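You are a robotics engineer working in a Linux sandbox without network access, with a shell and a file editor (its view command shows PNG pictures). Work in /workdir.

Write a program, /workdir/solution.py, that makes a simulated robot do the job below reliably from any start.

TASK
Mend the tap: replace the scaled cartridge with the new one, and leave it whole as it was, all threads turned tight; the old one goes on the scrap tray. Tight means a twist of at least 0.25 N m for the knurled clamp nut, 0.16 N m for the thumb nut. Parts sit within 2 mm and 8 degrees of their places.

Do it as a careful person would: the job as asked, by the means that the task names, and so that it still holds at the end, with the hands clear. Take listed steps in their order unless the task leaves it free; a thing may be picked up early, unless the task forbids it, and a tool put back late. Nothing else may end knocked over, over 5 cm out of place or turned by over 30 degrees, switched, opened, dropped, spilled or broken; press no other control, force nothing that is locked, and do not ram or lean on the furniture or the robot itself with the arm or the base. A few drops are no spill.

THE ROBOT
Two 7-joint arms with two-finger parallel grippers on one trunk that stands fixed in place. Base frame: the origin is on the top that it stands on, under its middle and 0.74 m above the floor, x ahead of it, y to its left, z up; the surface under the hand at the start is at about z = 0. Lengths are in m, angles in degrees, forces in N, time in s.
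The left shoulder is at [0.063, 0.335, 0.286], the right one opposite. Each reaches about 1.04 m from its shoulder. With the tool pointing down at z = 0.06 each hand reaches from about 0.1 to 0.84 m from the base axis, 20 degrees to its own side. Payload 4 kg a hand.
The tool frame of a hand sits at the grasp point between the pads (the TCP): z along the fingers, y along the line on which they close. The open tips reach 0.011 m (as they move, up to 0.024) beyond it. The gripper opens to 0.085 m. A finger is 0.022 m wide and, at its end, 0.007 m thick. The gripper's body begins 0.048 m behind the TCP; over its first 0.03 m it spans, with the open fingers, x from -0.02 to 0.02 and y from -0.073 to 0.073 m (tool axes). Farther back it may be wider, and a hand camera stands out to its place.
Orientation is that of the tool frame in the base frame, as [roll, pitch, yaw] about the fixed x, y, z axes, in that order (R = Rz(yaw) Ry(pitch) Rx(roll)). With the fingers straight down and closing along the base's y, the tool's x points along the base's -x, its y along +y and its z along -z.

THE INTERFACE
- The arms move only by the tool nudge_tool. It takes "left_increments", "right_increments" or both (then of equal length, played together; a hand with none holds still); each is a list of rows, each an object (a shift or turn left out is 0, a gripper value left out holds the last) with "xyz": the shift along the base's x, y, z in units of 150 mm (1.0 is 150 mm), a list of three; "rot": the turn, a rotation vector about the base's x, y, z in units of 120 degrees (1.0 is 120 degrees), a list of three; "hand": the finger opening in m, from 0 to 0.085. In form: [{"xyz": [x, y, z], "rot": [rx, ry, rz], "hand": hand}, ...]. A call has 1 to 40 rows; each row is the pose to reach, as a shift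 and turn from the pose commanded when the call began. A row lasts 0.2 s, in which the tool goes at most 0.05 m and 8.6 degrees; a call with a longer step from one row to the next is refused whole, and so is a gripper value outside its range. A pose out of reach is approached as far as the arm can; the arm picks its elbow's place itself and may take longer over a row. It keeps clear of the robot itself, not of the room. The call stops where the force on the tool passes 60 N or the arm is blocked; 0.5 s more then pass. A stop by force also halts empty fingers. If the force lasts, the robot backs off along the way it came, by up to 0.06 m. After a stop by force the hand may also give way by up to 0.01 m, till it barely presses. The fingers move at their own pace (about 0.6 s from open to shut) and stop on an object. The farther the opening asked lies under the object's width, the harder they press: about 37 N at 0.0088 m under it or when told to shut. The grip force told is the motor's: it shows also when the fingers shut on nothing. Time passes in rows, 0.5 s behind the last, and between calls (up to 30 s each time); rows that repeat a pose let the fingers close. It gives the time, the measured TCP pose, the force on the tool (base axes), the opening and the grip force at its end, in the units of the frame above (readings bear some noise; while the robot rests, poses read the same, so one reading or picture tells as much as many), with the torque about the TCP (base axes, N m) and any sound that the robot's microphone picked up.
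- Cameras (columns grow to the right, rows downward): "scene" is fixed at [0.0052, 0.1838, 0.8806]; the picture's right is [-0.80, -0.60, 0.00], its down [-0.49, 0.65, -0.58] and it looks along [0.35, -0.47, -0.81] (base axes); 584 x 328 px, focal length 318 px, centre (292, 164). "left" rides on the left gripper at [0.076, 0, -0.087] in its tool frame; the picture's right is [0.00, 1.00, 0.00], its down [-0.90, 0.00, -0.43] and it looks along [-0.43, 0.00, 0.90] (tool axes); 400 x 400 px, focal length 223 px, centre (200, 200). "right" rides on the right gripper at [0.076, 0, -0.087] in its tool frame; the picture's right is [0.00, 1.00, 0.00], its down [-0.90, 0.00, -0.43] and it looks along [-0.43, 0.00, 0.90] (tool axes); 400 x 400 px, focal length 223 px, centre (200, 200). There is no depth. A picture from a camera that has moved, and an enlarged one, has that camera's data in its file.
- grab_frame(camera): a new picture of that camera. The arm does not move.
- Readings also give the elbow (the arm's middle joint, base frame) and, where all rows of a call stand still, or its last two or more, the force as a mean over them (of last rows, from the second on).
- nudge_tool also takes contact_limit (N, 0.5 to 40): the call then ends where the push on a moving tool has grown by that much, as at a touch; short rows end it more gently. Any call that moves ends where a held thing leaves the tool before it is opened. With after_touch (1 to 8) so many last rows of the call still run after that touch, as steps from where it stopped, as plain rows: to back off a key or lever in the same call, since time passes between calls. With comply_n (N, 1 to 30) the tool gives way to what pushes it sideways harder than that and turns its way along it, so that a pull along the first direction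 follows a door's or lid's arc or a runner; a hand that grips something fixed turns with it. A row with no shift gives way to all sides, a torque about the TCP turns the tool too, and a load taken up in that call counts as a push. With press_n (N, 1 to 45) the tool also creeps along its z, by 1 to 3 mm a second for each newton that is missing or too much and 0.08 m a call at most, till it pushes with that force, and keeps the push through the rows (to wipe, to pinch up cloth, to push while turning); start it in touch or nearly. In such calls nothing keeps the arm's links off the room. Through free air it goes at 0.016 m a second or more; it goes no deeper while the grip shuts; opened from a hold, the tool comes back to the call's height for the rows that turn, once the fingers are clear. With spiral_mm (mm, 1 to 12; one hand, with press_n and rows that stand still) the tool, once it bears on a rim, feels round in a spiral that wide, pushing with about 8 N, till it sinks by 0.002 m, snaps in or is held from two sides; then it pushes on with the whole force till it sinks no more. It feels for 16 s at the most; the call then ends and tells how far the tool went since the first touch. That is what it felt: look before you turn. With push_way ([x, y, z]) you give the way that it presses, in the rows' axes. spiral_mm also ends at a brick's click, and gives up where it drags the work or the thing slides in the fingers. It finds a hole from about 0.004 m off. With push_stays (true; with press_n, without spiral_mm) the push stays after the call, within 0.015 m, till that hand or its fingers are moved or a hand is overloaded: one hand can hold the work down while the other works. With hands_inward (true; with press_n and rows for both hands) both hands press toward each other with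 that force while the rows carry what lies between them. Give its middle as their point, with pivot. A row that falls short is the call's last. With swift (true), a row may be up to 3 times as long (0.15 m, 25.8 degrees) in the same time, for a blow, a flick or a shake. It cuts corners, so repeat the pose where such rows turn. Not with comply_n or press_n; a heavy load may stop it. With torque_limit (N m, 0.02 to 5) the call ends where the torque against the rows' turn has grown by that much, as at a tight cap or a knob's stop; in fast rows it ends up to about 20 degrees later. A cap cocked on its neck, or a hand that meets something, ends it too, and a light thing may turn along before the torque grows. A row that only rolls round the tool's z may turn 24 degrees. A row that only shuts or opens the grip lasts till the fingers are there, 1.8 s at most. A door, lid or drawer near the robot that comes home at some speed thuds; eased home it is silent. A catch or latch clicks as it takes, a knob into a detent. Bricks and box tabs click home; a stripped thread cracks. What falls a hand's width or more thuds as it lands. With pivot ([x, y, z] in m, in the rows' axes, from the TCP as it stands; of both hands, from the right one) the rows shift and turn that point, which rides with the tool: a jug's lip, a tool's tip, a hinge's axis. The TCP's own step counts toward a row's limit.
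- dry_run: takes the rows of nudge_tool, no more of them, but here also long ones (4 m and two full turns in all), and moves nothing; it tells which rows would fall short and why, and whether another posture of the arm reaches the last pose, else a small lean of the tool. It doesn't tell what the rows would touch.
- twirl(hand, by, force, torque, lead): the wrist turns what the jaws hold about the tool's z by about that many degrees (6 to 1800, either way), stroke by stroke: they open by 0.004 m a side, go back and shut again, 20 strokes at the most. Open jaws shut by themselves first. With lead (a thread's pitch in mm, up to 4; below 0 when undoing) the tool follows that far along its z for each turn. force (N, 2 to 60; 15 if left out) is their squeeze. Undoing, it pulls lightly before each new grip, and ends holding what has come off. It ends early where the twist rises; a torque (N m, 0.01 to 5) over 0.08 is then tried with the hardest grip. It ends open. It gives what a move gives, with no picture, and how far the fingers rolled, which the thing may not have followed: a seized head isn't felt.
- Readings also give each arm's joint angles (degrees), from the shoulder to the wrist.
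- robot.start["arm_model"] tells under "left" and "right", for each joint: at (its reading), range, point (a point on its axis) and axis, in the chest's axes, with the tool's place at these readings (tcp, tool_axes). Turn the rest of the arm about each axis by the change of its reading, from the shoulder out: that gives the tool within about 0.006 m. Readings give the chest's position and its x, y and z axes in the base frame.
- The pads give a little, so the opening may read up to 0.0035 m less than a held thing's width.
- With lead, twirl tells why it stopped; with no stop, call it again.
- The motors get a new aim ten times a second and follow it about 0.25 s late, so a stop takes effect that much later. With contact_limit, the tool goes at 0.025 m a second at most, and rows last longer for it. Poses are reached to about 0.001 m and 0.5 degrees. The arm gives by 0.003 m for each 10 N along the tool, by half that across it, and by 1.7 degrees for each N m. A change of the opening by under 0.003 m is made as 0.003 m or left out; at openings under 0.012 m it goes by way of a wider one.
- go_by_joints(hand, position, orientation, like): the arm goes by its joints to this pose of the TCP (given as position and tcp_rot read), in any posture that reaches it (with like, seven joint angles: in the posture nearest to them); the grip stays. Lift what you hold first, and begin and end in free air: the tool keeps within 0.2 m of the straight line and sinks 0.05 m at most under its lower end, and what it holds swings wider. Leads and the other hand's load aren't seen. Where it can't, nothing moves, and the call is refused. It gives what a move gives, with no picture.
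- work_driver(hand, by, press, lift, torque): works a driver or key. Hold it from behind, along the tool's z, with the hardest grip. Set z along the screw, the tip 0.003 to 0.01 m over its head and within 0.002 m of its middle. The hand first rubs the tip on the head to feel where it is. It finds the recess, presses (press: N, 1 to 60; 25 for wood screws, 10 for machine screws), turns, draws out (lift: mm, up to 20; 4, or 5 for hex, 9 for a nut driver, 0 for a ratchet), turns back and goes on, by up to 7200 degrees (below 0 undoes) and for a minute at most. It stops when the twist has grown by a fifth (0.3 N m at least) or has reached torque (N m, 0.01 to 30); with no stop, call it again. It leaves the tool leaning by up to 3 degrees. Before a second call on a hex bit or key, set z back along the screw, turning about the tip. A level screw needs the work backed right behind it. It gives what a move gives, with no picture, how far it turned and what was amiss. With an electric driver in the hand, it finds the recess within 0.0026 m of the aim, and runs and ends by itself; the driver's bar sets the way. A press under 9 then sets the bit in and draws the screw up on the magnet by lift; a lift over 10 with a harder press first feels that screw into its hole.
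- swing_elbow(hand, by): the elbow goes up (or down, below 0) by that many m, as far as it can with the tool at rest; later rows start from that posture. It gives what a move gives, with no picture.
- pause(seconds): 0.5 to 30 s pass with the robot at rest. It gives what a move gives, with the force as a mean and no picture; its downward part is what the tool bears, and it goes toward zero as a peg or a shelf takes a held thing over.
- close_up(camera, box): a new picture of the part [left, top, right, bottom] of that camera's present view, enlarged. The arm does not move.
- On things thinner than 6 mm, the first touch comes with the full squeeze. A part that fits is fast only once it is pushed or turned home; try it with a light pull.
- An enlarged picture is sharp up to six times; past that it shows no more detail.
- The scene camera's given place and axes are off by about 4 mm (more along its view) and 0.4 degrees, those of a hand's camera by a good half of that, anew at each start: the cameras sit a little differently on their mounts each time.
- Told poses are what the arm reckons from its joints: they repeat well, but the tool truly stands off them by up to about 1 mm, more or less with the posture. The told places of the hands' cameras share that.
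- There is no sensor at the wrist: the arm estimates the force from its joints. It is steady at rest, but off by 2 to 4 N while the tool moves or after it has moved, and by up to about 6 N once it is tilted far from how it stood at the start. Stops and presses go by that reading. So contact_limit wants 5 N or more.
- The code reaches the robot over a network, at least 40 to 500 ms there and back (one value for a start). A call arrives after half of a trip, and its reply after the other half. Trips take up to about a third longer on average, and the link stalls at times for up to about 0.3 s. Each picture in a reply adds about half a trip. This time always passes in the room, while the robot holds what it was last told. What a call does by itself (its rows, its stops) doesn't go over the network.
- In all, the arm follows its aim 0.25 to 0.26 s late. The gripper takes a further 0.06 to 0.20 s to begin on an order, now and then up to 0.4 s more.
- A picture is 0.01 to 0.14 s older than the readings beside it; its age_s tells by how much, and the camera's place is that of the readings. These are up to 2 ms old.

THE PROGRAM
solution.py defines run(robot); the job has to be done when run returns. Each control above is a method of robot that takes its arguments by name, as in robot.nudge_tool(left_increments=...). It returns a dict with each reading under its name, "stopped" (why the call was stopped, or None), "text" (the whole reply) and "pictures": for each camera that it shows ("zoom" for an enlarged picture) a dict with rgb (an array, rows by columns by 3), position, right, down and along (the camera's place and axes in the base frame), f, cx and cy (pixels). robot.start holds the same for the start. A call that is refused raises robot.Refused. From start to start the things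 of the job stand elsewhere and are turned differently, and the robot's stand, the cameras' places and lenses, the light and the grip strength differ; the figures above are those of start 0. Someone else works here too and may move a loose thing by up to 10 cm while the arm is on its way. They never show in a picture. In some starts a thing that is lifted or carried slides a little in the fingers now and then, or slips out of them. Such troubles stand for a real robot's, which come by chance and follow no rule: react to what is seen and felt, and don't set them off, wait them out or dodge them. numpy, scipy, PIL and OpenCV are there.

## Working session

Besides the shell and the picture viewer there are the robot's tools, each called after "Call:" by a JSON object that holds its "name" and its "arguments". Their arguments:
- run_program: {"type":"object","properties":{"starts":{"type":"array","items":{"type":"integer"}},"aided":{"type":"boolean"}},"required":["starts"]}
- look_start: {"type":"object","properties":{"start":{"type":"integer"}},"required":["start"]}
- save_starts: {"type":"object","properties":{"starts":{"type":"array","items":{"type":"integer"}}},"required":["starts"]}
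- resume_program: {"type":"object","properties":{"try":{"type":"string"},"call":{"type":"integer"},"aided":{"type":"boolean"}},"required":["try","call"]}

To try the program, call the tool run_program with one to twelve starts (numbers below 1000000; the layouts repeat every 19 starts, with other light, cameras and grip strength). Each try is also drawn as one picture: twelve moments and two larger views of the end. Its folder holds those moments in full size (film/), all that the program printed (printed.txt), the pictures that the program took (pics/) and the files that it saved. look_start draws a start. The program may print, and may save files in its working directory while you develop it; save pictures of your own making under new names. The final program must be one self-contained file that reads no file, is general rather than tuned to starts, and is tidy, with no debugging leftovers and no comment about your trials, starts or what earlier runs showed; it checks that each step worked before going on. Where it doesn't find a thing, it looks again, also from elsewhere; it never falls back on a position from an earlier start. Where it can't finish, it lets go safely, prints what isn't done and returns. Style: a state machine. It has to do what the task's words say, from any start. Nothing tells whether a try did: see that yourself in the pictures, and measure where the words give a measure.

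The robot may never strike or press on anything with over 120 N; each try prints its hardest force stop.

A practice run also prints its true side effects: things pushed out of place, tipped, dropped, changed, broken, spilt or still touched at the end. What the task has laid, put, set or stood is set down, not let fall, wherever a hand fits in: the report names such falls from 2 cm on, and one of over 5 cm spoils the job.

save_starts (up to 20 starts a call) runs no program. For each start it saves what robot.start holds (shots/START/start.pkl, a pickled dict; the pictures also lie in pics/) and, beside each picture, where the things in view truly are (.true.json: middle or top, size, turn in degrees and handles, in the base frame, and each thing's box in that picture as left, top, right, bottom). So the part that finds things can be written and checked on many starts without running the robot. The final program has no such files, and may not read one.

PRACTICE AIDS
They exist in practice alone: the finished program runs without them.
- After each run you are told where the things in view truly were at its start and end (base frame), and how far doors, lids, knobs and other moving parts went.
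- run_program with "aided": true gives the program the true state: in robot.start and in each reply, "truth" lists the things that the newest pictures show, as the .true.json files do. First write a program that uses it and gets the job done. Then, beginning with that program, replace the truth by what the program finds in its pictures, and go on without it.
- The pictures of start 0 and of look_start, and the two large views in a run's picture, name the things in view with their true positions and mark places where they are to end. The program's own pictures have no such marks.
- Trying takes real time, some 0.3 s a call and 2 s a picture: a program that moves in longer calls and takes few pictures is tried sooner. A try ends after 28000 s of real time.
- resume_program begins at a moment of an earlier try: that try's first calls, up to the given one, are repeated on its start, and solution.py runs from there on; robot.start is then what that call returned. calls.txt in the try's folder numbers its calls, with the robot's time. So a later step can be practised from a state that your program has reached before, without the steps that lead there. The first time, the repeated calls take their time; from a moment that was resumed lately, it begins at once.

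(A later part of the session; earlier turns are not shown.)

```bash
cd /workdir && cat src/20_view.py src/22_fit.py src/25_dots.py src/40_bench.py
```

```text
# ---------------------------------------------------------------- pictures

def camera_pose(picture):
    frame = np.eye(4)
    axes = np.column_stack([picture["right"], picture["down"], picture["along"]])
    frame[:3, :3] = Rotation.from_matrix(axes).as_matrix()
    frame[:3, 3] = picture["position"]
    return frame


def tip_reach(opening):
    """How far the finger tips stand beyond the TCP."""
    return np.sqrt(0.0575 ** 2 - (opening / 2 - 0.0055) ** 2) - 0.033


def gripper_boxes(opening):
    """Opposite corners of the boxes that enclose the fingers and the palm, in the tool frame."""
    half, tip = opening / 2, tip_reach(opening)
    boxes = [((-0.022, -0.075, -0.08), (0.022, 0.075, -0.044))]
    for side in (-1, 1):
        boxes += [((-0.011, side * half, tip - 0.014), (0.011, side * (half + 0.009), tip)),
                  ((-0.011, side * half, tip - 0.04), (0.011, side * (half + 0.016), tip - 0.014)),
                  ((-0.02, side * (half + 0.003), -0.05), (0.02, side * (half + 0.035), tip - 0.034))]
    return np.array(boxes)


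def ramp(values, zero, one):
    return np.clip((values - zero) / (one - zero), 0, 1)


def sample(image, pixels, outside=0.0):
    """Bilinear values of an image at an array of (column, row) places."""
    flat = pixels.reshape(-1, 2).astype(np.float32)
    padded = np.resize(flat, (len(flat) // 1024 + 1, 1024, 2))
    values = cv2.remap(image, padded, None, cv2.INTER_LINEAR, borderValue=(outside,) * 4)
    return values.reshape(-1, *image.shape[2:])[:len(flat)].reshape(pixels.shape[:-1] + image.shape[2:])


class View:
    """A picture with its camera's pose, and the gripper that hides some of it."""

    def __init__(self, picture, correction, tool, opening):
        self.rgb = np.asarray(picture["rgb"], np.float32)
        self.told = camera_pose(picture)
        self.camera = self.told @ correction
        self.eye = self.camera[:3, 3]
        self.focal = picture["f"]
        self.centre = np.array([picture["cx"], picture["cy"]]) - 0.5
        self.tool, self.opening = tool, opening
        self.ignored, self.cache = np.zeros(self.rgb.shape[:2], bool), {}

    def ignore(self, pixels):
        """From now on the edges in these pixels do not count."""
        self.ignored, self.cache = pixels, {}

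    def eye_in(self, frame):
        return apply(inverse(frame), self.eye)

    def project(self, points):
        local = (np.asarray(points) - self.eye) @ self.camera[:3, :3]
        return self.centre + self.focal * local[..., :2] / np.maximum(local[..., 2:], 1e-3)

    def pixels(self):
        return np.dstack(np.meshgrid(np.arange(self.rgb.shape[1]), np.arange(self.rgb.shape[0])))

    def on_plane(self, pixels, z):
        rays = (np.asarray(pixels) - self.centre) / self.focal @ self.camera[:3, :2].T + self.camera[:3, 2]
        return self.eye + rays * (z - self.eye[2]) / np.minimum(rays[..., 2:], -0.01)

    def scale(self, point):
        """Pixels per metre at a point."""
        return self.focal / max((point - self.eye) @ self.camera[:3, 2], 0.02)

    def shows(self, points):
        """Which points lie in the picture and are not hidden by the gripper."""
        pixels = self.project(points)
        seen = np.all((pixels > 2) & (pixels < np.array(self.rgb.shape[1::-1]) - 3), axis=-1)
        to_tool = inverse(self.tool)
        eye = apply(to_tool, self.eye)
        rays = apply(to_tool, points) - eye
        rays[np.abs(rays) < 1e-9] = 1e-9
        for corner, opposite in gripper_boxes(self.opening):
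            crossings = (corner - eye) / rays, (opposite - eye) / rays
            enter, leave = np.minimum(*crossings).max(-1), np.maximum(*crossings).min(-1)
            seen &= ~((enter < leave) & (enter < 1) & (leave > 0))
        return seen

    def gradients(self):
        """Colour gradients along columns and rows, with the dark tones stretched."""
        if "gradients" not in self.cache:
            tones = cv2.GaussianBlur(np.sqrt(self.rgb + 8) * 16, (0, 0), 1.0)
            self.cache["gradients"] = [cv2.Sobel(tones, cv2.CV_32F, *order, scale=1 / 8) for order in ((1, 0), (0, 1))]
        return self.cache["gradients"]

    def edge_field(self, blur):
        """Thin edges as vectors of twice their normal's angle, spread over so many pixels."""
        if "edges" not in self.cache:
            gx, gy = self.gradients()
            xx, yy, xy = (gx * gx).mean(2), (gy * gy).mean(2), (gx * gy).mean(2)
            double = np.arctan2(2 * xy, xx - yy)
            strength = np.sqrt(np.hypot(2 * xy, xx - yy))
            pixels, normal = self.pixels(), np.dstack([np.cos(double / 2), np.sin(double / 2)])
            ridge = np.all([strength >= sample(strength, pixels + s * normal) for s in (-1, 1)], axis=0)
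            beside = np.minimum(*[sample(strength, pixels + s * normal) for s in (-3, 3)])
            grain = max(np.percentile(strength, 30), 0.35)
            weight = (ridge & ~self.ignored) * ramp(strength - beside, 1.5 * grain, 6 * grain)
            self.cache["edges"] = np.dstack([weight * np.cos(double), weight * np.sin(double)]).astype(np.float32)
        blur = 0.9 * 1.2 ** round(np.log(np.clip(blur / 0.9, 1, 12)) / np.log(1.2))
        if blur not in self.cache:
            spread = cv2.GaussianBlur(self.cache["edges"], (0, 0), blur) * blur * np.sqrt(2 * np.pi)
            self.cache[blur] = (spread / np.maximum(norm(spread), 1)[..., None]).astype(np.float32)
        return self.cache[blur]

    def colour(self, name):
        """How much each pixel looks like a named colour, from 0 to 1."""
        if name not in self.cache:
            hue, saturation, value = cv2.split(cv2.cvtColor(cv2.GaussianBlur(self.rgb, (0, 0), 0.8), cv2.COLOR_RGB2HSV))
            if name == "black":
                likeness = ramp(value / np.percentile(value, 80), 0.7, 0.45) * ramp(saturation * value, 40, 22)
            else:
                middle, width, least = HUES[name]
                likeness = (ramp(np.abs(wrap(hue - middle)), width + 8, width)
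                            * ramp(saturation, 0.6 * least, least) * ramp(saturation * value, 10, 22))
            self.cache[name] = likeness.astype(np.float32)
        return self.cache[name]

    def plain_patches(self):
        """The light patches without edges, numbered from 1; all other pixels are 0."""
        tones = cv2.GaussianBlur(np.log(self.rgb + 20), (0, 0), 1.2)
        gx, gy = (cv2.Sobel(tones, cv2.CV_32F, *order, scale=1 / 8) for order in ((1, 0), (0, 1)))
        edges = (np.hypot(gx.mean(2), gy.mean(2)) > 0.04) | (np.hypot(gx.std(2), gy.std(2)) > 0.007)
        light = tones.mean(2) > np.percentile(tones.mean(2), 70) - 0.6
        return cv2.connectedComponents(cv2.erode((light & ~edges).astype(np.uint8), np.ones((5, 5))))[1]


# ---------------------------------------------------------------- fitting shapes to pictures

def seen_outline(view, shape, frame, every=1):
    """The points of a shape's outline that a view shows, with their normals in the picture."""
    points, tangents = shape.outline(view.eye_in(frame), every)
    points, tangents = apply(frame, points), tangents @ frame[:3, :3].T
    pixels, per_mm = view.project(points), MM * view.scale(frame[:3, 3])
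    along = view.project(points + tangents * MM) - pixels
    seen = np.flatnonzero(view.shows(points) & (norm(along) > 0.2 * per_mm))
    cells = np.round(pixels[seen] / (0.9 * every * per_mm)) @ (1, 10000)
    seen = seen[np.unique(cells, return_index=True)[1]]  # edges that fall on each other count once
    return points[seen], unit(along[seen, ::-1] * (1, -1))


def match(views, shape, frame, offsets=np.zeros((1, 3)), slack=0.2 * MM, every=1):
    """How well the views show the shape at each of these offsets from a pose, from 0 to 1."""
    edges, count, colours = np.zeros(len(offsets)), 50 / every, []
    for view in views:
        points, normals = seen_outline(view, shape, frame, every)
        if not len(points):
            continue
        nx, ny = normals.T
        found = sample(view.edge_field(slack * view.scale(points.mean(0))), view.project(points + offsets[:, None]))
        edges += found[..., 0] @ (nx * nx - ny * ny) + found[..., 1] @ (2 * nx * ny)
        count += len(points)
        for name, patch in shape.paints:
            patch = apply(frame, patch[shape.unhidden(patch, view.eye_in(frame))])
            patch = patch[view.shows(patch)]
            if len(patch) > 2:
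                colours.append(sample(view.colour(name), view.project(patch + offsets[:, None])).mean(1))
    return edges / count * (0.5 + 0.5 * ramp(np.mean(colours, axis=0), 0.05, 0.5) if colours else 1)


def grid(reach, pitch, along=(1, 0, 0), across=(0, 1, 0)):
    """Offsets on a square grid along two directions."""
    steps = np.arange(-round(reach / pitch), round(reach / pitch) + 1) * pitch
    return (steps[:, None, None] * np.array(along) + steps[:, None] * np.array(across)).reshape(-1, 3)


def turned_by(frame, turn):
    """A pose turned about its own origin by a rotation vector in base axes."""
    return pose(frame[:3, 3], turn) @ shifted(frame, -frame[:3, 3])


def yawed(frame, angles):
    return [turned_by(frame, UP * angle) for angle in angles]


def best_first(found):
    return sorted(found, key=lambda item: -item[0])


def distinct(found, apart):
    """Those of the (score, pose) pairs that are not close to a better one."""
    kept = []
    for score, frame in best_first(found):
        if all(norm((frame - other)[:3, 3]) > apart for _, other in kept):
            kept.append((score, frame))
    return kept


def scan(views, shape, frames, offsets, slack, count):
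    """The best few (score, pose) among these poses shifted by these offsets."""
    found = []
    for frame in frames:
        scores = match(views, shape, frame, offsets, slack, every=3)
        for _ in range(min(count, 3)):
            best = scores.argmax()
            found.append((scores[best], shifted(frame, offsets[best])))
            scores[norm(offsets - offsets[best]) < 3 * slack] = -1
    return best_first(found)[:count]


def refine(views, shape, frame, freedoms):
    """Pull a shape onto the edges near it; gives (score, pose).

    Each freedom is a shift in mm and a turn in degrees about the shape's origin, in base axes.
    """
    freedoms = np.array(freedoms, float)
    for reach in np.array([1.0, 0.7, 0.5, 0.35, 0.25, 0.25]) * MM:
        rows, gaps, weights = [], [], []
        for view in views:
            points, normals = seen_outline(view, shape, frame)
            if len(points) < 40:
                continue
            scale = view.scale(points.mean(0))
            width = max(reach * scale, 1.0)
            steps = np.arange(-2 * width - 1, 2 * width + 1, 0.25)
            pixels = view.project(points)
            places = pixels[:, None] + steps[:, None] * normals[:, None]
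            gx, gy = (sample(gradient, places) for gradient in view.gradients())
            nx, ny = normals.T[..., None, None]
            slope = ndimage.gaussian_filter1d(norm(gx * nx + gy * ny) - norm(gy * nx - gx * ny), 2, axis=1)
            peaks = (slope[:, 1:-1] >= slope[:, :-2]) & (slope[:, 1:-1] > slope[:, 2:])
            merit = peaks * np.log1p(np.maximum(slope[:, 1:-1], 0) / 4) * np.exp(-0.5 * (steps[1:-1] / width) ** 2)
            moves = freedoms[:, None, :3] * MM + np.cross(np.radians(freedoms[:, None, 3:]), points - frame[:3, 3])
            rows.append(((view.project(points + moves) - pixels) * normals).sum(-1).T / width)
            gaps.append(steps[1:-1][merit.argmax(1)] / width)
            weights.append(np.minimum(merit.max(1), 1.5))
        if not rows:
            return 0.0, frame
        rows, gaps, weights = np.vstack(rows), np.concatenate(gaps), np.concatenate(weights)
        step = np.zeros(len(freedoms))
        for _ in range(5):
            weighted = rows.T * weights / (1 + 4 * (gaps - rows @ step) ** 2)
            step = np.linalg.solve(weighted @ rows + 0.05 * np.eye(len(step)), weighted @ gaps)
        change = step @ freedoms
        frame = shifted(turned_by(frame, change[3:]), change[:3] * MM)
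    return float(match(views, shape, frame)[0]), frame


def shifts(*directions):
    return [np.r_[direction, 0, 0, 0] for direction in directions]


def turns(*axes):
    return [np.r_[0, 0, 0, axis] for axis in axes]


FREE = np.eye(6)
SLIDE, SLIDE_AND_TURN = FREE[:2], FREE[[0, 1, 5]]


def fit(views, shape, frames, offsets, freedoms=SLIDE_AND_TURN, slack=0.8 * MM):
    """The best (score, pose) of a shape near these poses."""
    rough = scan(views, shape, frames, offsets, slack, 4)
    return best_first(refine(views, shape, frame, freedoms) for _, frame in rough)[0]


def hunt(views, shape, frames, offsets, slack, yaw_step, count=8):
    """Likely (score, pose) of a shape near these poses shifted by these offsets, best first."""
    found = []
    for _, frame in scan(views, shape, frames, offsets, slack, count):
        for part in (2, 4):
            frames = yawed(frame, np.array([-0.5, 0, 0.5]) * yaw_step / part * 1.4)
            frame = scan(views, shape, frames, grid(4 * slack / part, slack / part), slack / part, 1)[0][1]
        found.append(refine(views, shape, frame, SLIDE_AND_TURN))
    return best_first(found)


def fit_leaning(views, part, frame):
    """The best (score, pose) of a part that may lean any way from a rough pose."""
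    middle = pose(part.middle(pose()))
    for step, slack in ((20, 2 * MM), (14, 1.6 * MM), (9, 1.2 * MM), (5, 0.8 * MM)):
        frames = [frame @ middle @ pose(turn=turn) @ inverse(middle) for turn in grid(step, step)]
        offsets = np.array(list(product(range(-3, 4), repeat=3))) * 1.3 * slack
        frame = scan(views, part.shape, frames, offsets, slack, 1)[0][1]
    return fit(views, part.shape, spun(part, frame), grid(MM, MM), FREE)


def fit_fallen(views, part, spot, offsets):
    """The best (score, pose) of a part that rests anyhow near a spot: flat, or propped up on something."""
    rough = hunt(views, part.shape, part.lies(spot, 12), offsets, 2 * MM, 12)[0][1]
    flat = fit(views, part.shape, spun(part, rough), grid(MM, MM), FREE[[0, 1, 2, 5]])
    propped = scan(views, part.shape, part.lies(spot, 20, range(-10, 200, 20)), offsets, 2 * MM, 3)
    for score, frame in best_first(fit_leaning(views, part, frame) for _, frame in [flat, *propped]):
        if score > 1.15 * flat[0] and -4 * MM < part.levels(frame).min() < spot[2] + offsets[:, 2].max() + 0.012:
            return score, frame
    return flat


def fit_fallen_lever(views, spot, offsets):
    """The best (score, pose) of a lever that rests anyhow near a spot, also begun from likely poses of its hub."""
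    found = [fit_fallen(views, LEVER, spot, offsets)]
    offsets = np.vstack([grid(0.06, 4 * MM) + UP * raised for raised in np.arange(0, 0.045, 6 * MM)])
    hubs = scan(views, HUB_SHAPE, HUB.lies(spot * (1, 1, 0), 30, HUB_LEANS), offsets, 2 * MM, 30)
    for _, rough in distinct(hubs, 0.015)[:2]:
        hub = fit_leaning(views, HUB, rough)[1]
        for side in (hub, hub @ pose(UP * HUB.height, (180, 0, 0))):
            frame = scan(views, LEVER_SHAPE, spun(LEVER, side), grid(0, MM), 2 * MM, 1)[0][1]
            score, frame = fit_leaning(views, LEVER, frame)
            if -4 * MM < LEVER.levels(frame).min() < BOARD_TOP + 6 * MM:
                found.append((score, frame))
    # Any strip looks like the handle, and like the hub on its edge.
    return best_first((min(score, 2 * match(views, HUB_SHAPE, frame)[0]) * (0.7 if on_its_side(frame) else 1), frame)
                      for score, frame in found)[0]


def turned_to_key(views, part, frame):
    """A part's pose; for the new cartridge, spun so that its square spindle fits and its key is where red shows."""
    def redness(candidate):
        total = 0.0
        for view in views:
            points = apply(candidate, KEY_FACE.points[part.shape.unhidden(KEY_FACE.points, view.eye_in(candidate))])
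            total += (sample(view.colour("red"), view.project(points[view.shows(points)])) - 0.35).sum()
        return total

    if part is not NEW_CARTRIDGE:
        return frame
    frames = [frame @ pose(turn=UP * spin) for spin in range(-42, 43, 6)]
    frame = fit(views, part.shape, frames, grid(0, MM), turns(frame[:3, 2]), 0.4 * MM)[1]
    return max((frame @ pose(turn=UP * spin) for spin in (0, 90, -90, 180)), key=redness)


def spun(part, frame):
    return [frame @ pose(turn=UP * spin) for spin in (range(0, 360, 8) if part.keyed else [0])]


# ---------------------------------------------------------------- calibrating a hand camera

def round_spots(view, colour, radius):
    """Middles of the round patches of a colour whose radius is about so many pixels."""
    likeness = view.colour(colour)
    contours, _ = cv2.findContours((likeness > 0.5).astype(np.uint8), cv2.RETR_LIST, cv2.CHAIN_APPROX_NONE)
    gx, gy = view.gradients()
    spots = []
    for contour in contours:
        area = cv2.contourArea(contour)
        if len(contour) < 8 or not 0.35 < area / (np.pi * radius ** 2) < 1.7:
            continue
        middle, (short, long), _ = cv2.fitEllipse(contour)
        if short < 0.55 * long or abs(area / (np.pi * short * long / 4) - 1) > 0.1:
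            continue
        rim = contour[:, 0].astype(float)
        outward = unit(rim - middle)
        steps = np.linspace(-3, 3, 25)
        places = rim[:, None] + steps[:, None] * outward[:, None]
        slope = norm(sample(gx, places) * outward[:, None, :1] + sample(gy, places) * outward[:, None, 1:])
        rim += outward * steps[slope.argmax(1), None]
        spots.append(np.array(cv2.fitEllipse(rim.astype(np.float32))[0]))
    return spots


def lever_dots(view, near):
    """Pixels of the lever's red and blue dot, which lie about as far off as the point near."""
    scale = view.scale(near)
    reds, blues = ([spot for shade in shades for spot in round_spots(view, shade, DOT_RADIUS * scale)]
                   for shades in (("red", "pale red"), ("blue", "pale blue")))
    pairs = [np.array(pair) for pair in product(reds, blues)
             if 0.6 < norm(pair[0] - pair[1]) / (DOT_SPACING * scale) < 1.3]
    return min(pairs, key=lambda pair: norm(pair.mean(0) - view.project(near)), default=None)


def camera_correction(sightings, near):
    """From (view, pixels of the dots): the camera's offset on its mount, the dots' places and the misfit."""
    def misfits(unknowns):
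        correction, dots = pose(unknowns[:3] * MM, unknowns[3:6]), unknowns[6:].reshape(2, 3) * MM
        gaps = []
        for view, pixels in sightings:
            local = apply(inverse(view.told @ correction), dots)
            gaps.append((local[:, :2] - (pixels - view.centre) * local[:, 2:] / view.focal) / (0.15 * MM))
        return np.r_[np.ravel(gaps), unknowns[:3] / 4, unknowns[3:6] / 0.4, (dots[:, 2].mean() - near[2]) / (0.5 * MM)]

    result = least_squares(misfits, np.r_[np.zeros(6), near / MM, near / MM], loss="soft_l1")
    misfit = np.std(result.fun[:-7]) * 0.15 * MM
    return pose(result.x[:3] * MM, result.x[3:6]), result.x[6:].reshape(2, 3) * MM, misfit


# ---------------------------------------------------------------- what stands where

CELL = 0.005
GROUND = np.stack(np.meshgrid(np.arange(0, 0.8, CELL), np.arange(-0.75, 0.75, CELL), [0.0], indexing="ij"), -1)[:, :, 0]
TRUNK_SHAPE = block(-60, 45, 45, 0, 900)
ARM_BASE_SHAPE = turned((55, 0), (55, 180), (75, 240), (75, 400))
WRIST_BOXES = [((-0.04, -0.04, -0.14), (0.04, 0.04, -0.08)), ((-0.044, -0.044, -0.36), (0.044, 0.044, -0.14)),
               ((-0.053, -0.02, -0.1), (-0.04, 0.02, -0.084)), ((0.04, -0.025, -0.125), (0.1, 0.025, -0.075))]


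def read_chart(chart, points):
    return sample(chart.astype(np.float32), (points - GROUND[0, 0])[..., 1::-1] / CELL)


def hand_points(opening, margin):
    """Points that fill the hand and a margin round it, in the tool frame."""
    clouds = []
    for box in np.vstack([gripper_boxes(opening), WRIST_BOXES]):
        low, high = box.min(0) - margin, box.max(0) + margin
        pitch = 0.006 if box[1, 2] > -0.005 else 0.02
        axes = [np.linspace(a, b, int((b - a) / pitch) + 2) for a, b in zip(low, high)]
        clouds.append(np.stack(np.meshgrid(*axes), -1).reshape(-1, 3))
    return np.vstack(clouds)


def assembled(parts):
    """The shape of the tap's body with these parts in their seats."""
    return sum((part.shape.moved(pose(UP * part.seat)) for part in parts), BODY_SHAPE)


class Bench:
    """What is known of the table and the things on it."""

    def __init__(self):
        self.tap = None
        self.stack = [OLD_CARTRIDGE] + COVERS  # the parts on the tap, bottom first
        self.places = {}  # the poses of the parts that lie about
        self.fixtures = {"trunk": (TRUNK_SHAPE, pose())}
        self.seen, self.bare, self.cluttered, self.uneven = np.zeros((4, *GROUND.shape[:2]), bool)
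        self.charted = False

    def seat(self, part, raised=0.0):
        return shifted(self.tap, UP * (part.seat + raised))

    def top(self):
        """The middle of what shows of the tap from above."""
        return self.tap[:3, 3] + UP * (0.145 if self.stack else 0.11)

    def things(self, but=()):
        """(shape, pose) of everything but these parts; "tap" stands for the tap and all that is on it."""
        things = [thing for name, thing in self.fixtures.items() if name not in but]
        things += [(part.shape, place) for part, place in self.places.items() if part not in but]
        if self.tap is not None and "tap" not in but:
            things += [(BOARD_SHAPE + BODY_SHAPE, self.tap)]
            things += [(part.shape, self.seat(part)) for part in self.stack if part not in but]
        return things

    def fills(self, points, but=()):
        """Which points lie inside something."""
        return np.any([shape.contains(apply(inverse(frame), points)) for shape, frame in self.things(but)], axis=0)

    def blocks(self, points, but=()):
        """Which points lie inside something, or low over things that have nothing to do with the job."""
        return self.fills(points, but) | ((points[..., 2] < 0.08) & (read_chart(self.cluttered, points) > 0.5))

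    def has_room(self, tool, opening, margin, but=()):
        points = apply(tool, hand_points(opening, margin))
        above_table = points[:, 2].min() > -1.5 * abs(margin)
        return above_table and not self.blocks(np.maximum(points, (-np.inf, -np.inf, 7 * MM)), but).any()

    def floor(self, points):
        """The points of the table, tray or board that lie under these points."""
        ground = np.asarray(points) * (1, 1, 0)
        heights = [z * self.fills(ground + UP * (z - 1.8 * MM), self.places) for z in (TRAY_FLOOR, BOARD_TOP)]
        return ground + np.max(heights, axis=0)[..., None] * UP

    def open_spots(self, around, reach, eye):
        """Spots near a point where a small thing could lie and be seen from a place."""
        spots = self.floor(around + grid(reach, 4 * MM))
        rays = spots[:, None] + UP * 0.012 + np.arange(0, 0.16, 0.015)[:, None] * unit(eye - spots)[:, None]
        return spots[~self.blocks(rays).any(1)]

    def explained(self, view):
        """Which pixels of a view show the walls and the rims of known things."""
        pixels = view.pixels()[2::4, 2::4]
        heights = np.max([z * self.fills(view.on_plane(pixels, z)) for z in np.r_[1:34:3, 40:270:12] * MM], axis=0)
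        known = (heights > BOARD_TOP) | (ndimage.morphological_gradient(heights, 3) > 0)
        return cv2.resize(known.astype(np.float32), view.rgb.shape[1::-1]) > 0.3

    def shown(self, view):
        """Which cells of the table a view shows past the gripper and the leaflet."""
        shown = view.shows(GROUND)
        if "leaflet" in self.fixtures:
            shape, frame = self.fixtures["leaflet"]
            for share in np.arange(0, 0.6, 0.03):
                shown &= ~shape.contains(apply(inverse(frame), GROUND + share * (view.eye - GROUND)))
        return shown

    def chart(self, views):
        """Note where these views show bare table, the plain patch round the tap, and where they show something else."""
        seen, bare = np.zeros((2, *GROUND.shape[:2]), bool)
        round_tap = (norm(GROUND - self.tap[:3, 3]) < 0.17) & ~self.footprints()
        for view in sorted(views, key=lambda view: norm(view.eye - self.top())):
            shown = self.shown(view)
            columns, rows = view.project(GROUND[shown]).round().astype(int).T
            patches = view.plain_patches()[rows, columns]
            votes = np.bincount(patches[(round_tap | bare)[shown]], minlength=2)[1:]
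            if votes.max() * CELL ** 2 > 0.004:
                seen |= shown
                bare[shown] |= patches == 1 + votes.argmax()
        self.bare, self.seen = np.where(seen, bare, self.bare), self.seen | seen
        unexplained = self.seen & ~self.bare & (ndimage.distance_transform_edt(~self.footprints()) * CELL > 0.05)
        self.cluttered = ndimage.binary_opening(unexplained, iterations=8)

    def footprints(self):
        return self.fills(GROUND + UP * 0.003) | self.fills(GROUND + UP * 0.01)

    def elbow_room(self):
        """For each cell of the table, how far it is from anything that is not bare table."""
        return ndimage.distance_transform_edt(self.bare & ~self.uneven & ~self.footprints()) * CELL

    def in_scrap_tray(self, part):
        if part not in self.places:
            return False
        middle = apply(inverse(self.fixtures["scrap tray"][1]), part.middle(self.places[part]))
        return bool(np.all(np.abs(middle) < (0.05, 0.035, 0.045)))
```

Call:
{"name": "run_program", "arguments": {"starts": [412,413,414,415,416,417,418,419,420,421,422,423], "aided": false}}

```text
start 412: the program ran to its end; ended at 1059 s after 504 calls; force stops 0; side effects: none; picture: runs/054_start412/film.png
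truly, at the start (base frame, m): new cartridge middle [0.224, 0.074, 0.036], turned -85.0 degrees; tap lever middle [0.221, -0.09, 0.149], turned -90.0 degrees; dome cover middle [0.258, -0.09, 0.12], turned -90.0 degrees; thumb nut middle [0.258, -0.09, 0.159], turned -90.0 degrees; scrap tray middle [0.266, -0.301, 0.014], turned 65.0 degrees; mixer tap leaflet middle [0.514, -0.173, 0.133], turned -82.0 degrees; yellow whale t-shirt middle [0.554, -0.497, 0.033], its own corners (two of the hem, then the upper outer ends) [[0.643, -0.462, 0.013], [0.56, -0.457, 0.002], [0.477, -0.429, 0.004], [0.59, -0.589, 0.001]], the middle of its top edge [0.473, -0.535, 0.006], 21% lying open; spare mixer tap middle [0.241, -0.09, 0.058], turned -90.0 degrees
truly, at the end (base frame, m): tap lever middle [0.222, -0.089, 0.149], turned -90.0 degrees; dome cover middle [0.259, -0.089, 0.12], turned 89.0 degrees; thumb nut middle [0.259, -0.089, 0.159], turned 174.0 degrees; scaled cartridge middle [0.269, -0.302, 0.036], turned 64.0 degrees; scrap tray middle [0.266, -0.301, 0.014], turned 65.0 degrees
The tap is mended.

start 413: the program ran to its end; ended at 1003 s after 545 calls; force stops 0; side effects: none; picture: runs/054_start413/film.png
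truly, at the start (base frame, m): new cartridge middle [0.218, 0.07, 0.036], turned -90.0 degrees; tap lever middle [0.221, -0.09, 0.149], turned -90.0 degrees; dome cover middle [0.258, -0.09, 0.12], turned -90.0 degrees; thumb nut middle [0.258, -0.09, 0.159], turned -90.0 degrees; scrap tray middle [0.206, -0.341, 0.014], turned 83.0 degrees; yellow whale t-shirt middle [0.554, -0.497, 0.033], its own corners (two of the hem, then the upper outer ends) [[0.643, -0.462, 0.013], [0.56, -0.457, 0.002], [0.477, -0.429, 0.004], [0.59, -0.589, 0.001]], the middle of its top edge [0.473, -0.535, 0.006], 21% lying open; mixer tap leaflet middle [0.507, -0.074, 0.133], turned -101.0 degrees; spare mixer tap middle [0.241, -0.09, 0.058], turned -90.0 degrees
truly, at the end (base frame, m): tap lever middle [0.222, -0.087, 0.149], turned -93.0 degrees; dome cover middle [0.259, -0.089, 0.12], turned -47.0 degrees; thumb nut middle [0.259, -0.089, 0.159], turned 163.0 degrees; scaled cartridge middle [0.205, -0.343, 0.036], turned -42.0 degrees; scrap tray middle [0.206, -0.341, 0.014], turned 83.0 degrees
fetch (clamp nut): it slipped out of the fingers
set_on (lever): it does not go on
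The tap is mended.

start 414: the program ran to its end; ended at 996 s after 491 calls; force stops 0; side effects: none; picture: runs/054_start414/film.png
truly, at the start (base frame, m): new cartridge middle [0.236, 0.069, 0.036], turned -98.0 degrees; tap lever middle [0.221, -0.09, 0.149], turned -90.0 degrees; dome cover middle [0.258, -0.09, 0.12], turned -90.0 degrees; thumb nut middle [0.258, -0.09, 0.159], turned -90.0 degrees; scrap tray middle [0.218, -0.333, 0.014], turned 40.0 degrees; yellow whale t-shirt middle [0.554, -0.497, 0.033], its own corners (two of the hem, then the upper outer ends) [[0.643, -0.462, 0.013], [0.56, -0.457, 0.002], [0.477, -0.429, 0.004], [0.59, -0.589, 0.001]], the middle of its top edge [0.473, -0.535, 0.006], 21% lying open; mixer tap leaflet middle [0.56, -0.048, 0.133], turned -88.0 degrees; spare mixer tap middle [0.241, -0.09, 0.058], turned -90.0 degrees
truly, at the end (base frame, m): tap lever middle [0.222, -0.089, 0.149], turned -89.0 degrees; dome cover middle [0.259, -0.088, 0.12], turned 91.0 degrees; thumb nut middle [0.259, -0.088, 0.159], turned 65.0 degrees; scaled cartridge middle [0.218, -0.335, 0.036], turned 40.0 degrees; scrap tray middle [0.218, -0.333, 0.014], turned 40.0 degrees
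The tap is mended.

start 415: the program ran to its end; ended at 969 s after 503 calls; force stops 0; side effects: none; picture: runs/054_start415/film.png
truly, at the start (base frame, m): new cartridge middle [0.173, -0.038, 0.036], turned -97.0 degrees; tap lever middle [0.171, -0.19, 0.149], turned -90.0 degrees; dome cover middle [0.208, -0.19, 0.12], turned -90.0 degrees; thumb nut middle [0.208, -0.19, 0.159], turned -90.0 degrees; scrap tray middle [0.204, -0.371, 0.014], turned 161.0 degrees; mixer tap leaflet middle [0.464, -0.228, 0.133], turned -82.0 degrees; folded blue t-shirt middle [0.494, 0.194, 0.03], turned 91.0 degrees; folded grey t-shirt middle [0.498, 0.202, 0.01], turned 89.0 degrees; yellow whale t-shirt middle [0.504, -0.597, 0.033], its own corners (two of the hem, then the upper outer ends) [[0.593, -0.562, 0.013], [0.51, -0.557, 0.002], [0.427, -0.529, 0.004], [0.54, -0.689, 0.001]], the middle of its top edge [0.423, -0.635, 0.006], 21% lying open
truly, at the end (base frame, m): tap lever middle [0.171, -0.19, 0.149], turned -90.0 degrees; dome cover middle [0.208, -0.19, 0.12], turned 99.0 degrees; thumb nut middle [0.208, -0.19, 0.159], turned 62.0 degrees; scaled cartridge middle [0.203, -0.37, 0.036], turned -134.0 degrees; scrap tray middle [0.204, -0.371, 0.014], turned 161.0 degrees
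The tap is mended.

start 416: the program ran to its end; ended at 998 s after 492 calls; force stops 0; side effects: none; picture: runs/054_start416/film.png
truly, at the start (base frame, m): new cartridge middle [0.183, 0.069, 0.036], turned -82.0 degrees; tap lever middle [0.17, -0.09, 0.149], turned -90.0 degrees; dome cover middle [0.208, -0.09, 0.12], turned -90.0 degrees; thumb nut middle [0.208, -0.09, 0.159], turned -90.0 degrees; scrap tray middle [0.202, -0.311, 0.014], turned -81.0 degrees; mixer tap leaflet middle [0.495, -0.153, 0.133], turned -88.0 degrees; yellow whale t-shirt middle [0.504, -0.497, 0.033], its own corners (two of the hem, then the upper outer ends) [[0.592, -0.462, 0.013], [0.51, -0.457, 0.002], [0.427, -0.429, 0.004], [0.539, -0.589, 0.001]], the middle of its top edge [0.423, -0.535, 0.006], 21% lying open
truly, at the end (base frame, m): tap lever middle [0.171, -0.088, 0.149], turned -93.0 degrees; dome cover middle [0.209, -0.089, 0.12], turned 82.0 degrees; thumb nut middle [0.209, -0.089, 0.159], turned 49.0 degrees; scaled cartridge middle [0.204, -0.315, 0.036], turned 44.0 degrees; scrap tray middle [0.202, -0.311, 0.014], turned -81.0 degrees
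The tap is mended.

start 417: the program ran to its end; ended at 1088 s after 584 calls; force stops 0; side effects: none; picture: runs/054_start417/film.png
truly, at the start (base frame, m): new cartridge middle [0.271, 0.014, 0.036], turned -99.0 degrees; tap lever middle [0.271, -0.14, 0.149], turned -90.0 degrees; dome cover middle [0.308, -0.14, 0.12], turned -90.0 degrees; thumb nut middle [0.308, -0.14, 0.159], turned -90.0 degrees; scrap tray middle [0.214, -0.397, 0.014], turned 178.0 degrees; mixer tap leaflet middle [0.61, -0.122, 0.133], turned -94.0 degrees; yellow whale t-shirt middle [0.604, -0.547, 0.033], its own corners (two of the hem, then the upper outer ends) [[0.693, -0.511, 0.013], [0.61, -0.507, 0.002], [0.527, -0.479, 0.004], [0.64, -0.639, 0.001]], the middle of its top edge [0.523, -0.585, 0.006], 21% lying open; spare mixer tap middle [0.291, -0.14, 0.058], turned -90.0 degrees; blue spares tray middle [0.276, 0.034, 0.006], turned -99.0 degrees
truly, at the end (base frame, m): tap lever middle [0.271, -0.14, 0.149], turned -91.0 degrees; dome cover middle [0.309, -0.14, 0.12], turned 76.0 degrees; thumb nut middle [0.309, -0.14, 0.159], turned -180.0 degrees; scaled cartridge middle [0.214, -0.397, 0.036], turned 68.0 degrees; scrap tray middle [0.214, -0.397, 0.014], turned 178.0 degrees
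put_down (scaled cartridge): it slipped out of the fingers
The tap is mended.

start 418: the program ran to its end; ended at 1037 s after 510 calls; force stops 0; side effects: none; picture: runs/054_start418/film.png
truly, at the start (base frame, m): new cartridge middle [0.266, 0.008, 0.036], turned -88.0 degrees; tap lever middle [0.271, -0.14, 0.149], turned -90.0 degrees; dome cover middle [0.308, -0.14, 0.12], turned -90.0 degrees; thumb nut middle [0.308, -0.14, 0.159], turned -90.0 degrees; scrap tray middle [0.248, -0.362, 0.014], turned -21.0 degrees; mixer tap leaflet middle [0.561, -0.24, 0.133], turned -91.0 degrees; spare mixer tap middle [0.291, -0.14, 0.058], turned -90.0 degrees
truly, at the end (base frame, m): tap lever middle [0.271, -0.139, 0.149], turned -91.0 degrees; dome cover middle [0.309, -0.14, 0.12], turned 75.0 degrees; thumb nut middle [0.309, -0.14, 0.159], turned 145.0 degrees; scaled cartridge middle [0.247, -0.36, 0.036], turned -143.0 degrees; scrap tray middle [0.248, -0.362, 0.014], turned -21.0 degrees
The tap is mended.

start 419: the program ran to its end; ended at 1038 s after 502 calls; force stops 0; side effects: none; picture: runs/054_start419/film.png
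truly, at the start (base frame, m): new cartridge middle [0.171, 0.06, 0.036], turned -93.0 degrees; tap lever middle [0.171, -0.09, 0.149], turned -90.0 degrees; dome cover middle [0.208, -0.09, 0.12], turned -90.0 degrees; thumb nut middle [0.208, -0.09, 0.159], turned -90.0 degrees; scrap tray middle [0.185, -0.251, 0.014], turned 84.0 degrees; yellow whale t-shirt middle [0.504, -0.497, 0.033], its own corners (two of the hem, then the upper outer ends) [[0.593, -0.462, 0.013], [0.51, -0.457, 0.002], [0.427, -0.429, 0.004], [0.54, -0.589, 0.001]], the middle of its top edge [0.423, -0.535, 0.006], 21% lying open; mixer tap leaflet middle [0.475, -0.115, 0.133], turned -103.0 degrees
truly, at the end (base frame, m): tap lever middle [0.171, -0.09, 0.149], turned -91.0 degrees; dome cover middle [0.208, -0.09, 0.12], turned 96.0 degrees; thumb nut middle [0.208, -0.09, 0.159], turned 42.0 degrees; scaled cartridge middle [0.187, -0.251, 0.036], turned 124.0 degrees; scrap tray middle [0.185, -0.251, 0.014], turned 84.0 degrees
The tap is mended.

start 420: the program ran to its end; ended at 995 s after 511 calls; force stops 0; side effects: none; picture: runs/054_start420/film.png
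truly, at the start (base frame, m): new cartridge middle [0.419, 0.3, 0.036], turned -136.0 degrees; tap lever middle [0.304, 0.205, 0.149], turned -135.0 degrees; dome cover middle [0.331, 0.178, 0.12], turned -135.0 degrees; thumb nut middle [0.331, 0.178, 0.159], turned -135.0 degrees; scrap tray middle [0.161, 0.115, 0.014], turned -86.0 degrees; mixer tap leaflet middle [0.499, -0.013, 0.133], turned -136.0 degrees; spare mixer tap middle [0.319, 0.191, 0.058], turned -135.0 degrees; blue spares tray middle [0.434, 0.313, 0.006], turned -136.0 degrees
truly, at the end (base frame, m): new cartridge middle [0.33, 0.179, 0.128], turned -135.0 degrees; tap lever middle [0.305, 0.204, 0.149], turned -135.0 degrees; dome cover middle [0.331, 0.178, 0.12], turned 123.0 degrees; thumb nut middle [0.331, 0.178, 0.159], turned 3.0 degrees; scaled cartridge middle [0.162, 0.113, 0.036], turned 41.0 degrees; scrap tray middle [0.161, 0.115, 0.014], turned -86.0 degrees
The tap is mended.

start 421: the program ran to its end; ended at 934 s after 498 calls; force stops 0; side effects: none; picture: runs/054_start421/film.png
truly, at the start (base frame, m): new cartridge middle [0.241, 0.363, 0.036], turned -87.0 degrees; tap lever middle [0.22, 0.21, 0.149], turned -90.0 degrees; dome cover middle [0.258, 0.21, 0.12], turned -90.0 degrees; thumb nut middle [0.258, 0.21, 0.159], turned -90.0 degrees; scrap tray middle [0.164, -0.004, 0.014], turned 171.0 degrees; folded blue t-shirt middle [0.543, 0.594, 0.03], turned 91.0 degrees; folded grey t-shirt middle [0.548, 0.602, 0.01], turned 89.0 degrees; mixer tap leaflet middle [0.511, 0.212, 0.133], turned -85.0 degrees; spare mixer tap middle [0.24, 0.21, 0.058], turned -90.0 degrees; yellow whale t-shirt middle [0.554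, -0.197, 0.033], its own corners (two of the hem, then the upper outer ends) [[0.643, -0.162, 0.013], [0.56, -0.157, 0.002], [0.477, -0.129, 0.004], [0.59, -0.289, 0.001]], the middle of its top edge [0.473, -0.235, 0.006], 21% lying open; blue spares tray middle [0.242, 0.383, 0.006], turned -87.0 degrees
truly, at the end (base frame, m): new cartridge middle [0.257, 0.21, 0.128], turned -91.0 degrees; tap lever middle [0.221, 0.21, 0.149], turned -91.0 degrees; dome cover middle [0.259, 0.21, 0.12], turned 172.0 degrees; thumb nut middle [0.259, 0.21, 0.159], turned 161.0 degrees; scaled cartridge middle [0.167, -0.003, 0.036], turned 132.0 degrees; scrap tray middle [0.164, -0.004, 0.014], turned 171.0 degrees
The tap is mended.

start 422: the program ran to its end; ended at 976 s after 507 calls; force stops 0; side effects: none; picture: runs/054_start422/film.png
truly, at the start (base frame, m): new cartridge middle [0.237, 0.369, 0.036], turned -90.0 degrees; tap lever middle [0.22, 0.21, 0.149], turned -90.0 degrees; dome cover middle [0.258, 0.21, 0.12], turned -90.0 degrees; thumb nut middle [0.258, 0.21, 0.159], turned -90.0 degrees; scrap tray middle [0.182, 0.011, 0.014], turned -161.0 degrees; mixer tap leaflet middle [0.563, 0.219, 0.133], turned -84.0 degrees; spare mixer tap middle [0.24, 0.21, 0.058], turned -90.0 degrees; yellow whale t-shirt middle [0.554, -0.197, 0.033], its own corners (two of the hem, then the upper outer ends) [[0.643, -0.162, 0.013], [0.56, -0.157, 0.002], [0.477, -0.129, 0.004], [0.59, -0.289, 0.001]], the middle of its top edge [0.473, -0.235, 0.006], 21% lying open; folded blue t-shirt middle [0.543, 0.594, 0.03], turned 91.0 degrees; folded grey t-shirt middle [0.548, 0.602, 0.01], turned 89.0 degrees
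truly, at the end (base frame, m): new cartridge middle [0.257, 0.21, 0.128], turned -90.0 degrees; tap lever middle [0.221, 0.21, 0.149], turned -90.0 degrees; dome cover middle [0.259, 0.21, 0.12], turned 170.0 degrees; thumb nut middle [0.259, 0.21, 0.159], turned 168.0 degrees; scaled cartridge middle [0.183, 0.013, 0.036], turned 148.0 degrees; scrap tray middle [0.182, 0.011, 0.014], turned -161.0 degrees; blue spares tray middle [0.238, 0.389, 0.006], turned -90.0 degrees
The tap is mended.

start 423: the program ran to its end; ended at 1130 s after 510 calls; force stops 0; side effects: none; picture: runs/054_start423/film.png
truly, at the start (base frame, m): new cartridge middle [0.218, 0.07, 0.036], turned -90.0 degrees; tap lever middle [0.22, -0.09, 0.149], turned -90.0 degrees; dome cover middle [0.258, -0.09, 0.12], turned -90.0 degrees; thumb nut middle [0.258, -0.09, 0.159], turned -90.0 degrees; scrap tray middle [0.257, -0.253, 0.014], turned -152.0 degrees; mixer tap leaflet middle [0.505, -0.158, 0.133], turned -91.0 degrees; yellow whale t-shirt middle [0.554, -0.497, 0.033], its own corners (two of the hem, then the upper outer ends) [[0.642, -0.462, 0.013], [0.56, -0.457, 0.002], [0.477, -0.429, 0.004], [0.589, -0.589, 0.001]], the middle of its top edge [0.473, -0.535, 0.006], 21% lying open; spare mixer tap middle [0.24, -0.09, 0.058], turned -90.0 degrees
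truly, at the end (base frame, m): tap lever middle [0.221, -0.089, 0.149], turned -92.0 degrees; dome cover middle [0.258, -0.09, 0.12], turned 81.0 degrees; thumb nut middle [0.258, -0.09, 0.159], turned 73.0 degrees; scaled cartridge middle [0.258, -0.254, 0.036], turned 44.0 degrees; scrap tray middle [0.257, -0.253, 0.014], turned -152.0 degrees
The tap is mended.
```

View /workdir/runs/054_start413/film.png

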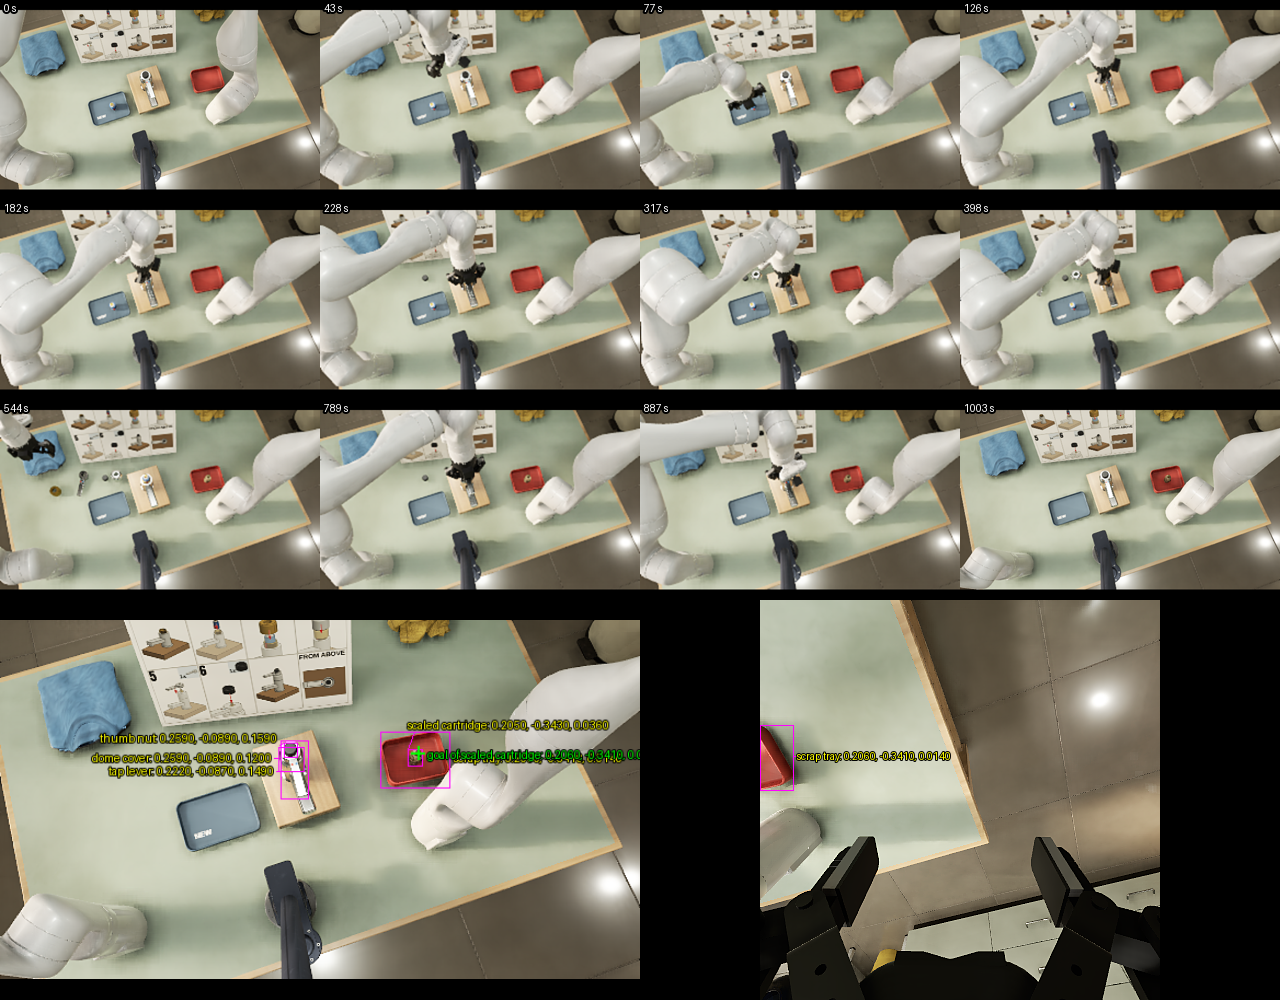

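View /workdir/runs/054_start417/film.png

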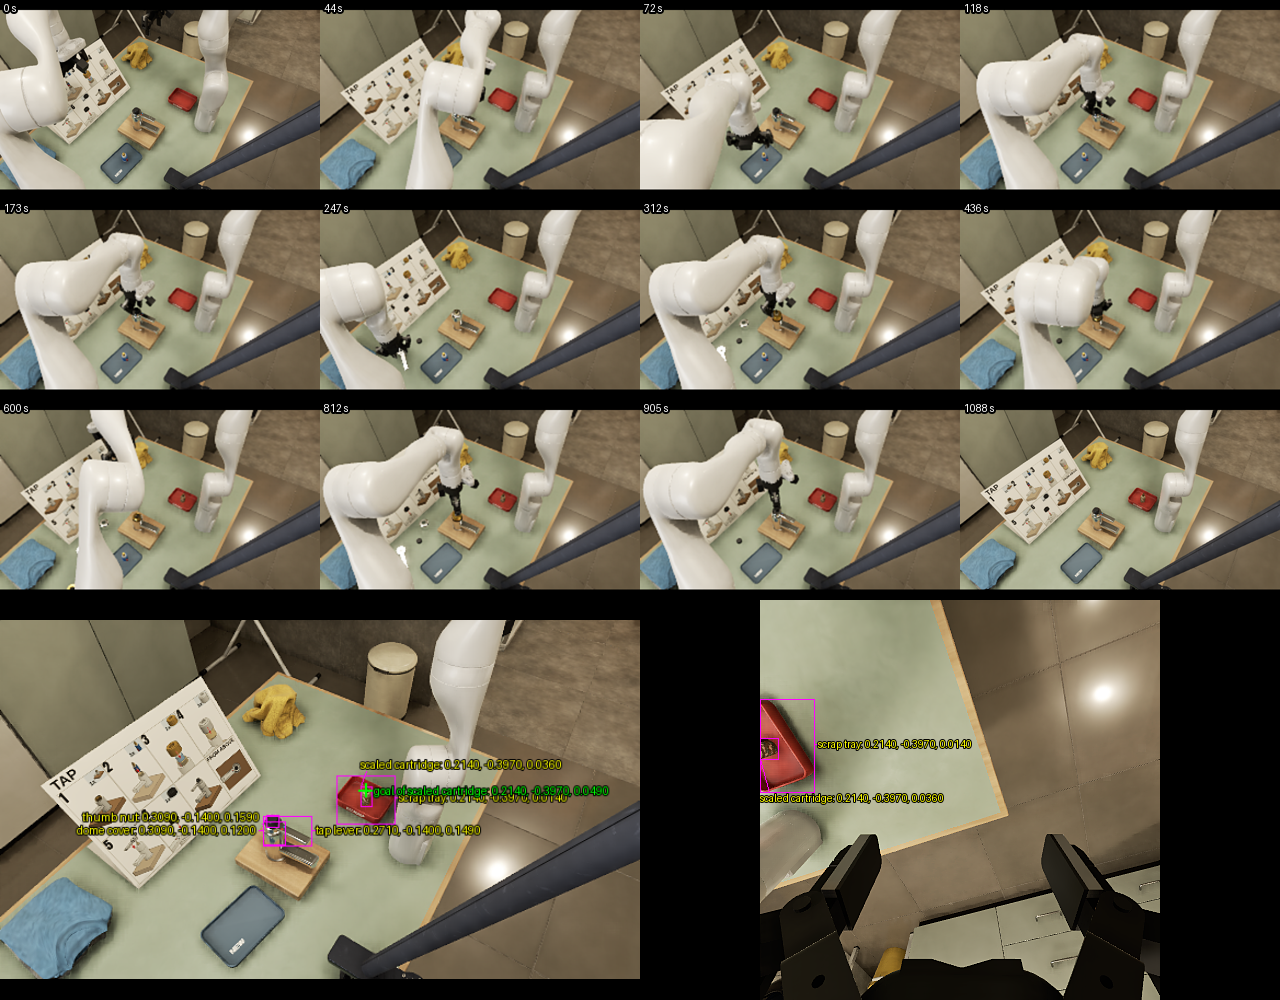

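```bash
cd /workdir; cat dev/tw.py; ls runs/054_start413; python dev/tw.py '054_*'; grep -n twirl runs/054_start413/calls.txt | cut -c1-400
```

```text
import glob,re,sys,collections
msgs=collections.Counter()
for f in sorted(sum((glob.glob('/workdir/runs/%s/log.txt'%p) for p in sys.argv[1:]),[])):
    o='';st=None
    for l in open(f):
        if l.startswith('=='):
            st=l.split()[3]
            if st=='fasten' and 'nut' in l: o+=' | '+l.split()[4][0]+':'
        if st!='fasten': continue
        if 'twirl' in l:
            m=re.search(r"w[\d.]+ +(.*?) *\{'fingers rolled': ([-\d.]+)",l);msgs[m[1][:70]]+=1
            o+=' %d%s'%(float(m[2]),'!' if m[1] else '')
        if 'torque_limit' in l:
            m=re.search(r'stopped in row (\d+)',l);o+='[%s]'%(m[1] if m else '-')
    print(f.split('/')[-2],o)
print(msgs)
calls.txt
film
film.png
pics
printed.txt
solution.py
Counter()
374:374 630.3 s twirl
376:376 672.5 s twirl
378:378 689.8 s twirl
518:518 887.1 s twirl
522:522 930.0 s twirl
524:524 966.9 s twirl
```

```bash
cd /workdir && cat > dev/tw2.py <<'E'
import glob,sys
for f in sorted(sum((glob.glob('/workdir/runs/%s/calls.txt'%p) for p in sys.argv[1:]),[])):
    n=[int(l.split()[0]) for l in open(f) if 'twirl' in l];g=[]
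    for k in n:
        if g and k-g[-1][-1]<12: g[-1].append(k)
        else: g.append([k])
    print(f.split('/')[-2],[len(x) for x in g],end='; ')
E
python dev/tw2.py '054_*'; md5sum solution.py runs/054_start413/solution.py
```

```text
054_start412 [3, 3]; 054_start413 [3, 3]; 054_start414 [2, 3]; 054_start415 [2, 3]; 054_start416 [3, 3]; 054_start417 [3, 3]; 054_start418 [3, 4]; 054_start419 [2, 4]; 054_start420 [2, 3]; 054_start421 [3, 3]; 054_start422 [3, 4]; 054_start423 [4, 3]; 7378826640f9ce80ffd5490fa8f69eac  solution.py
7378826640f9ce80ffd5490fa8f69eac  runs/054_start413/solution.py
```

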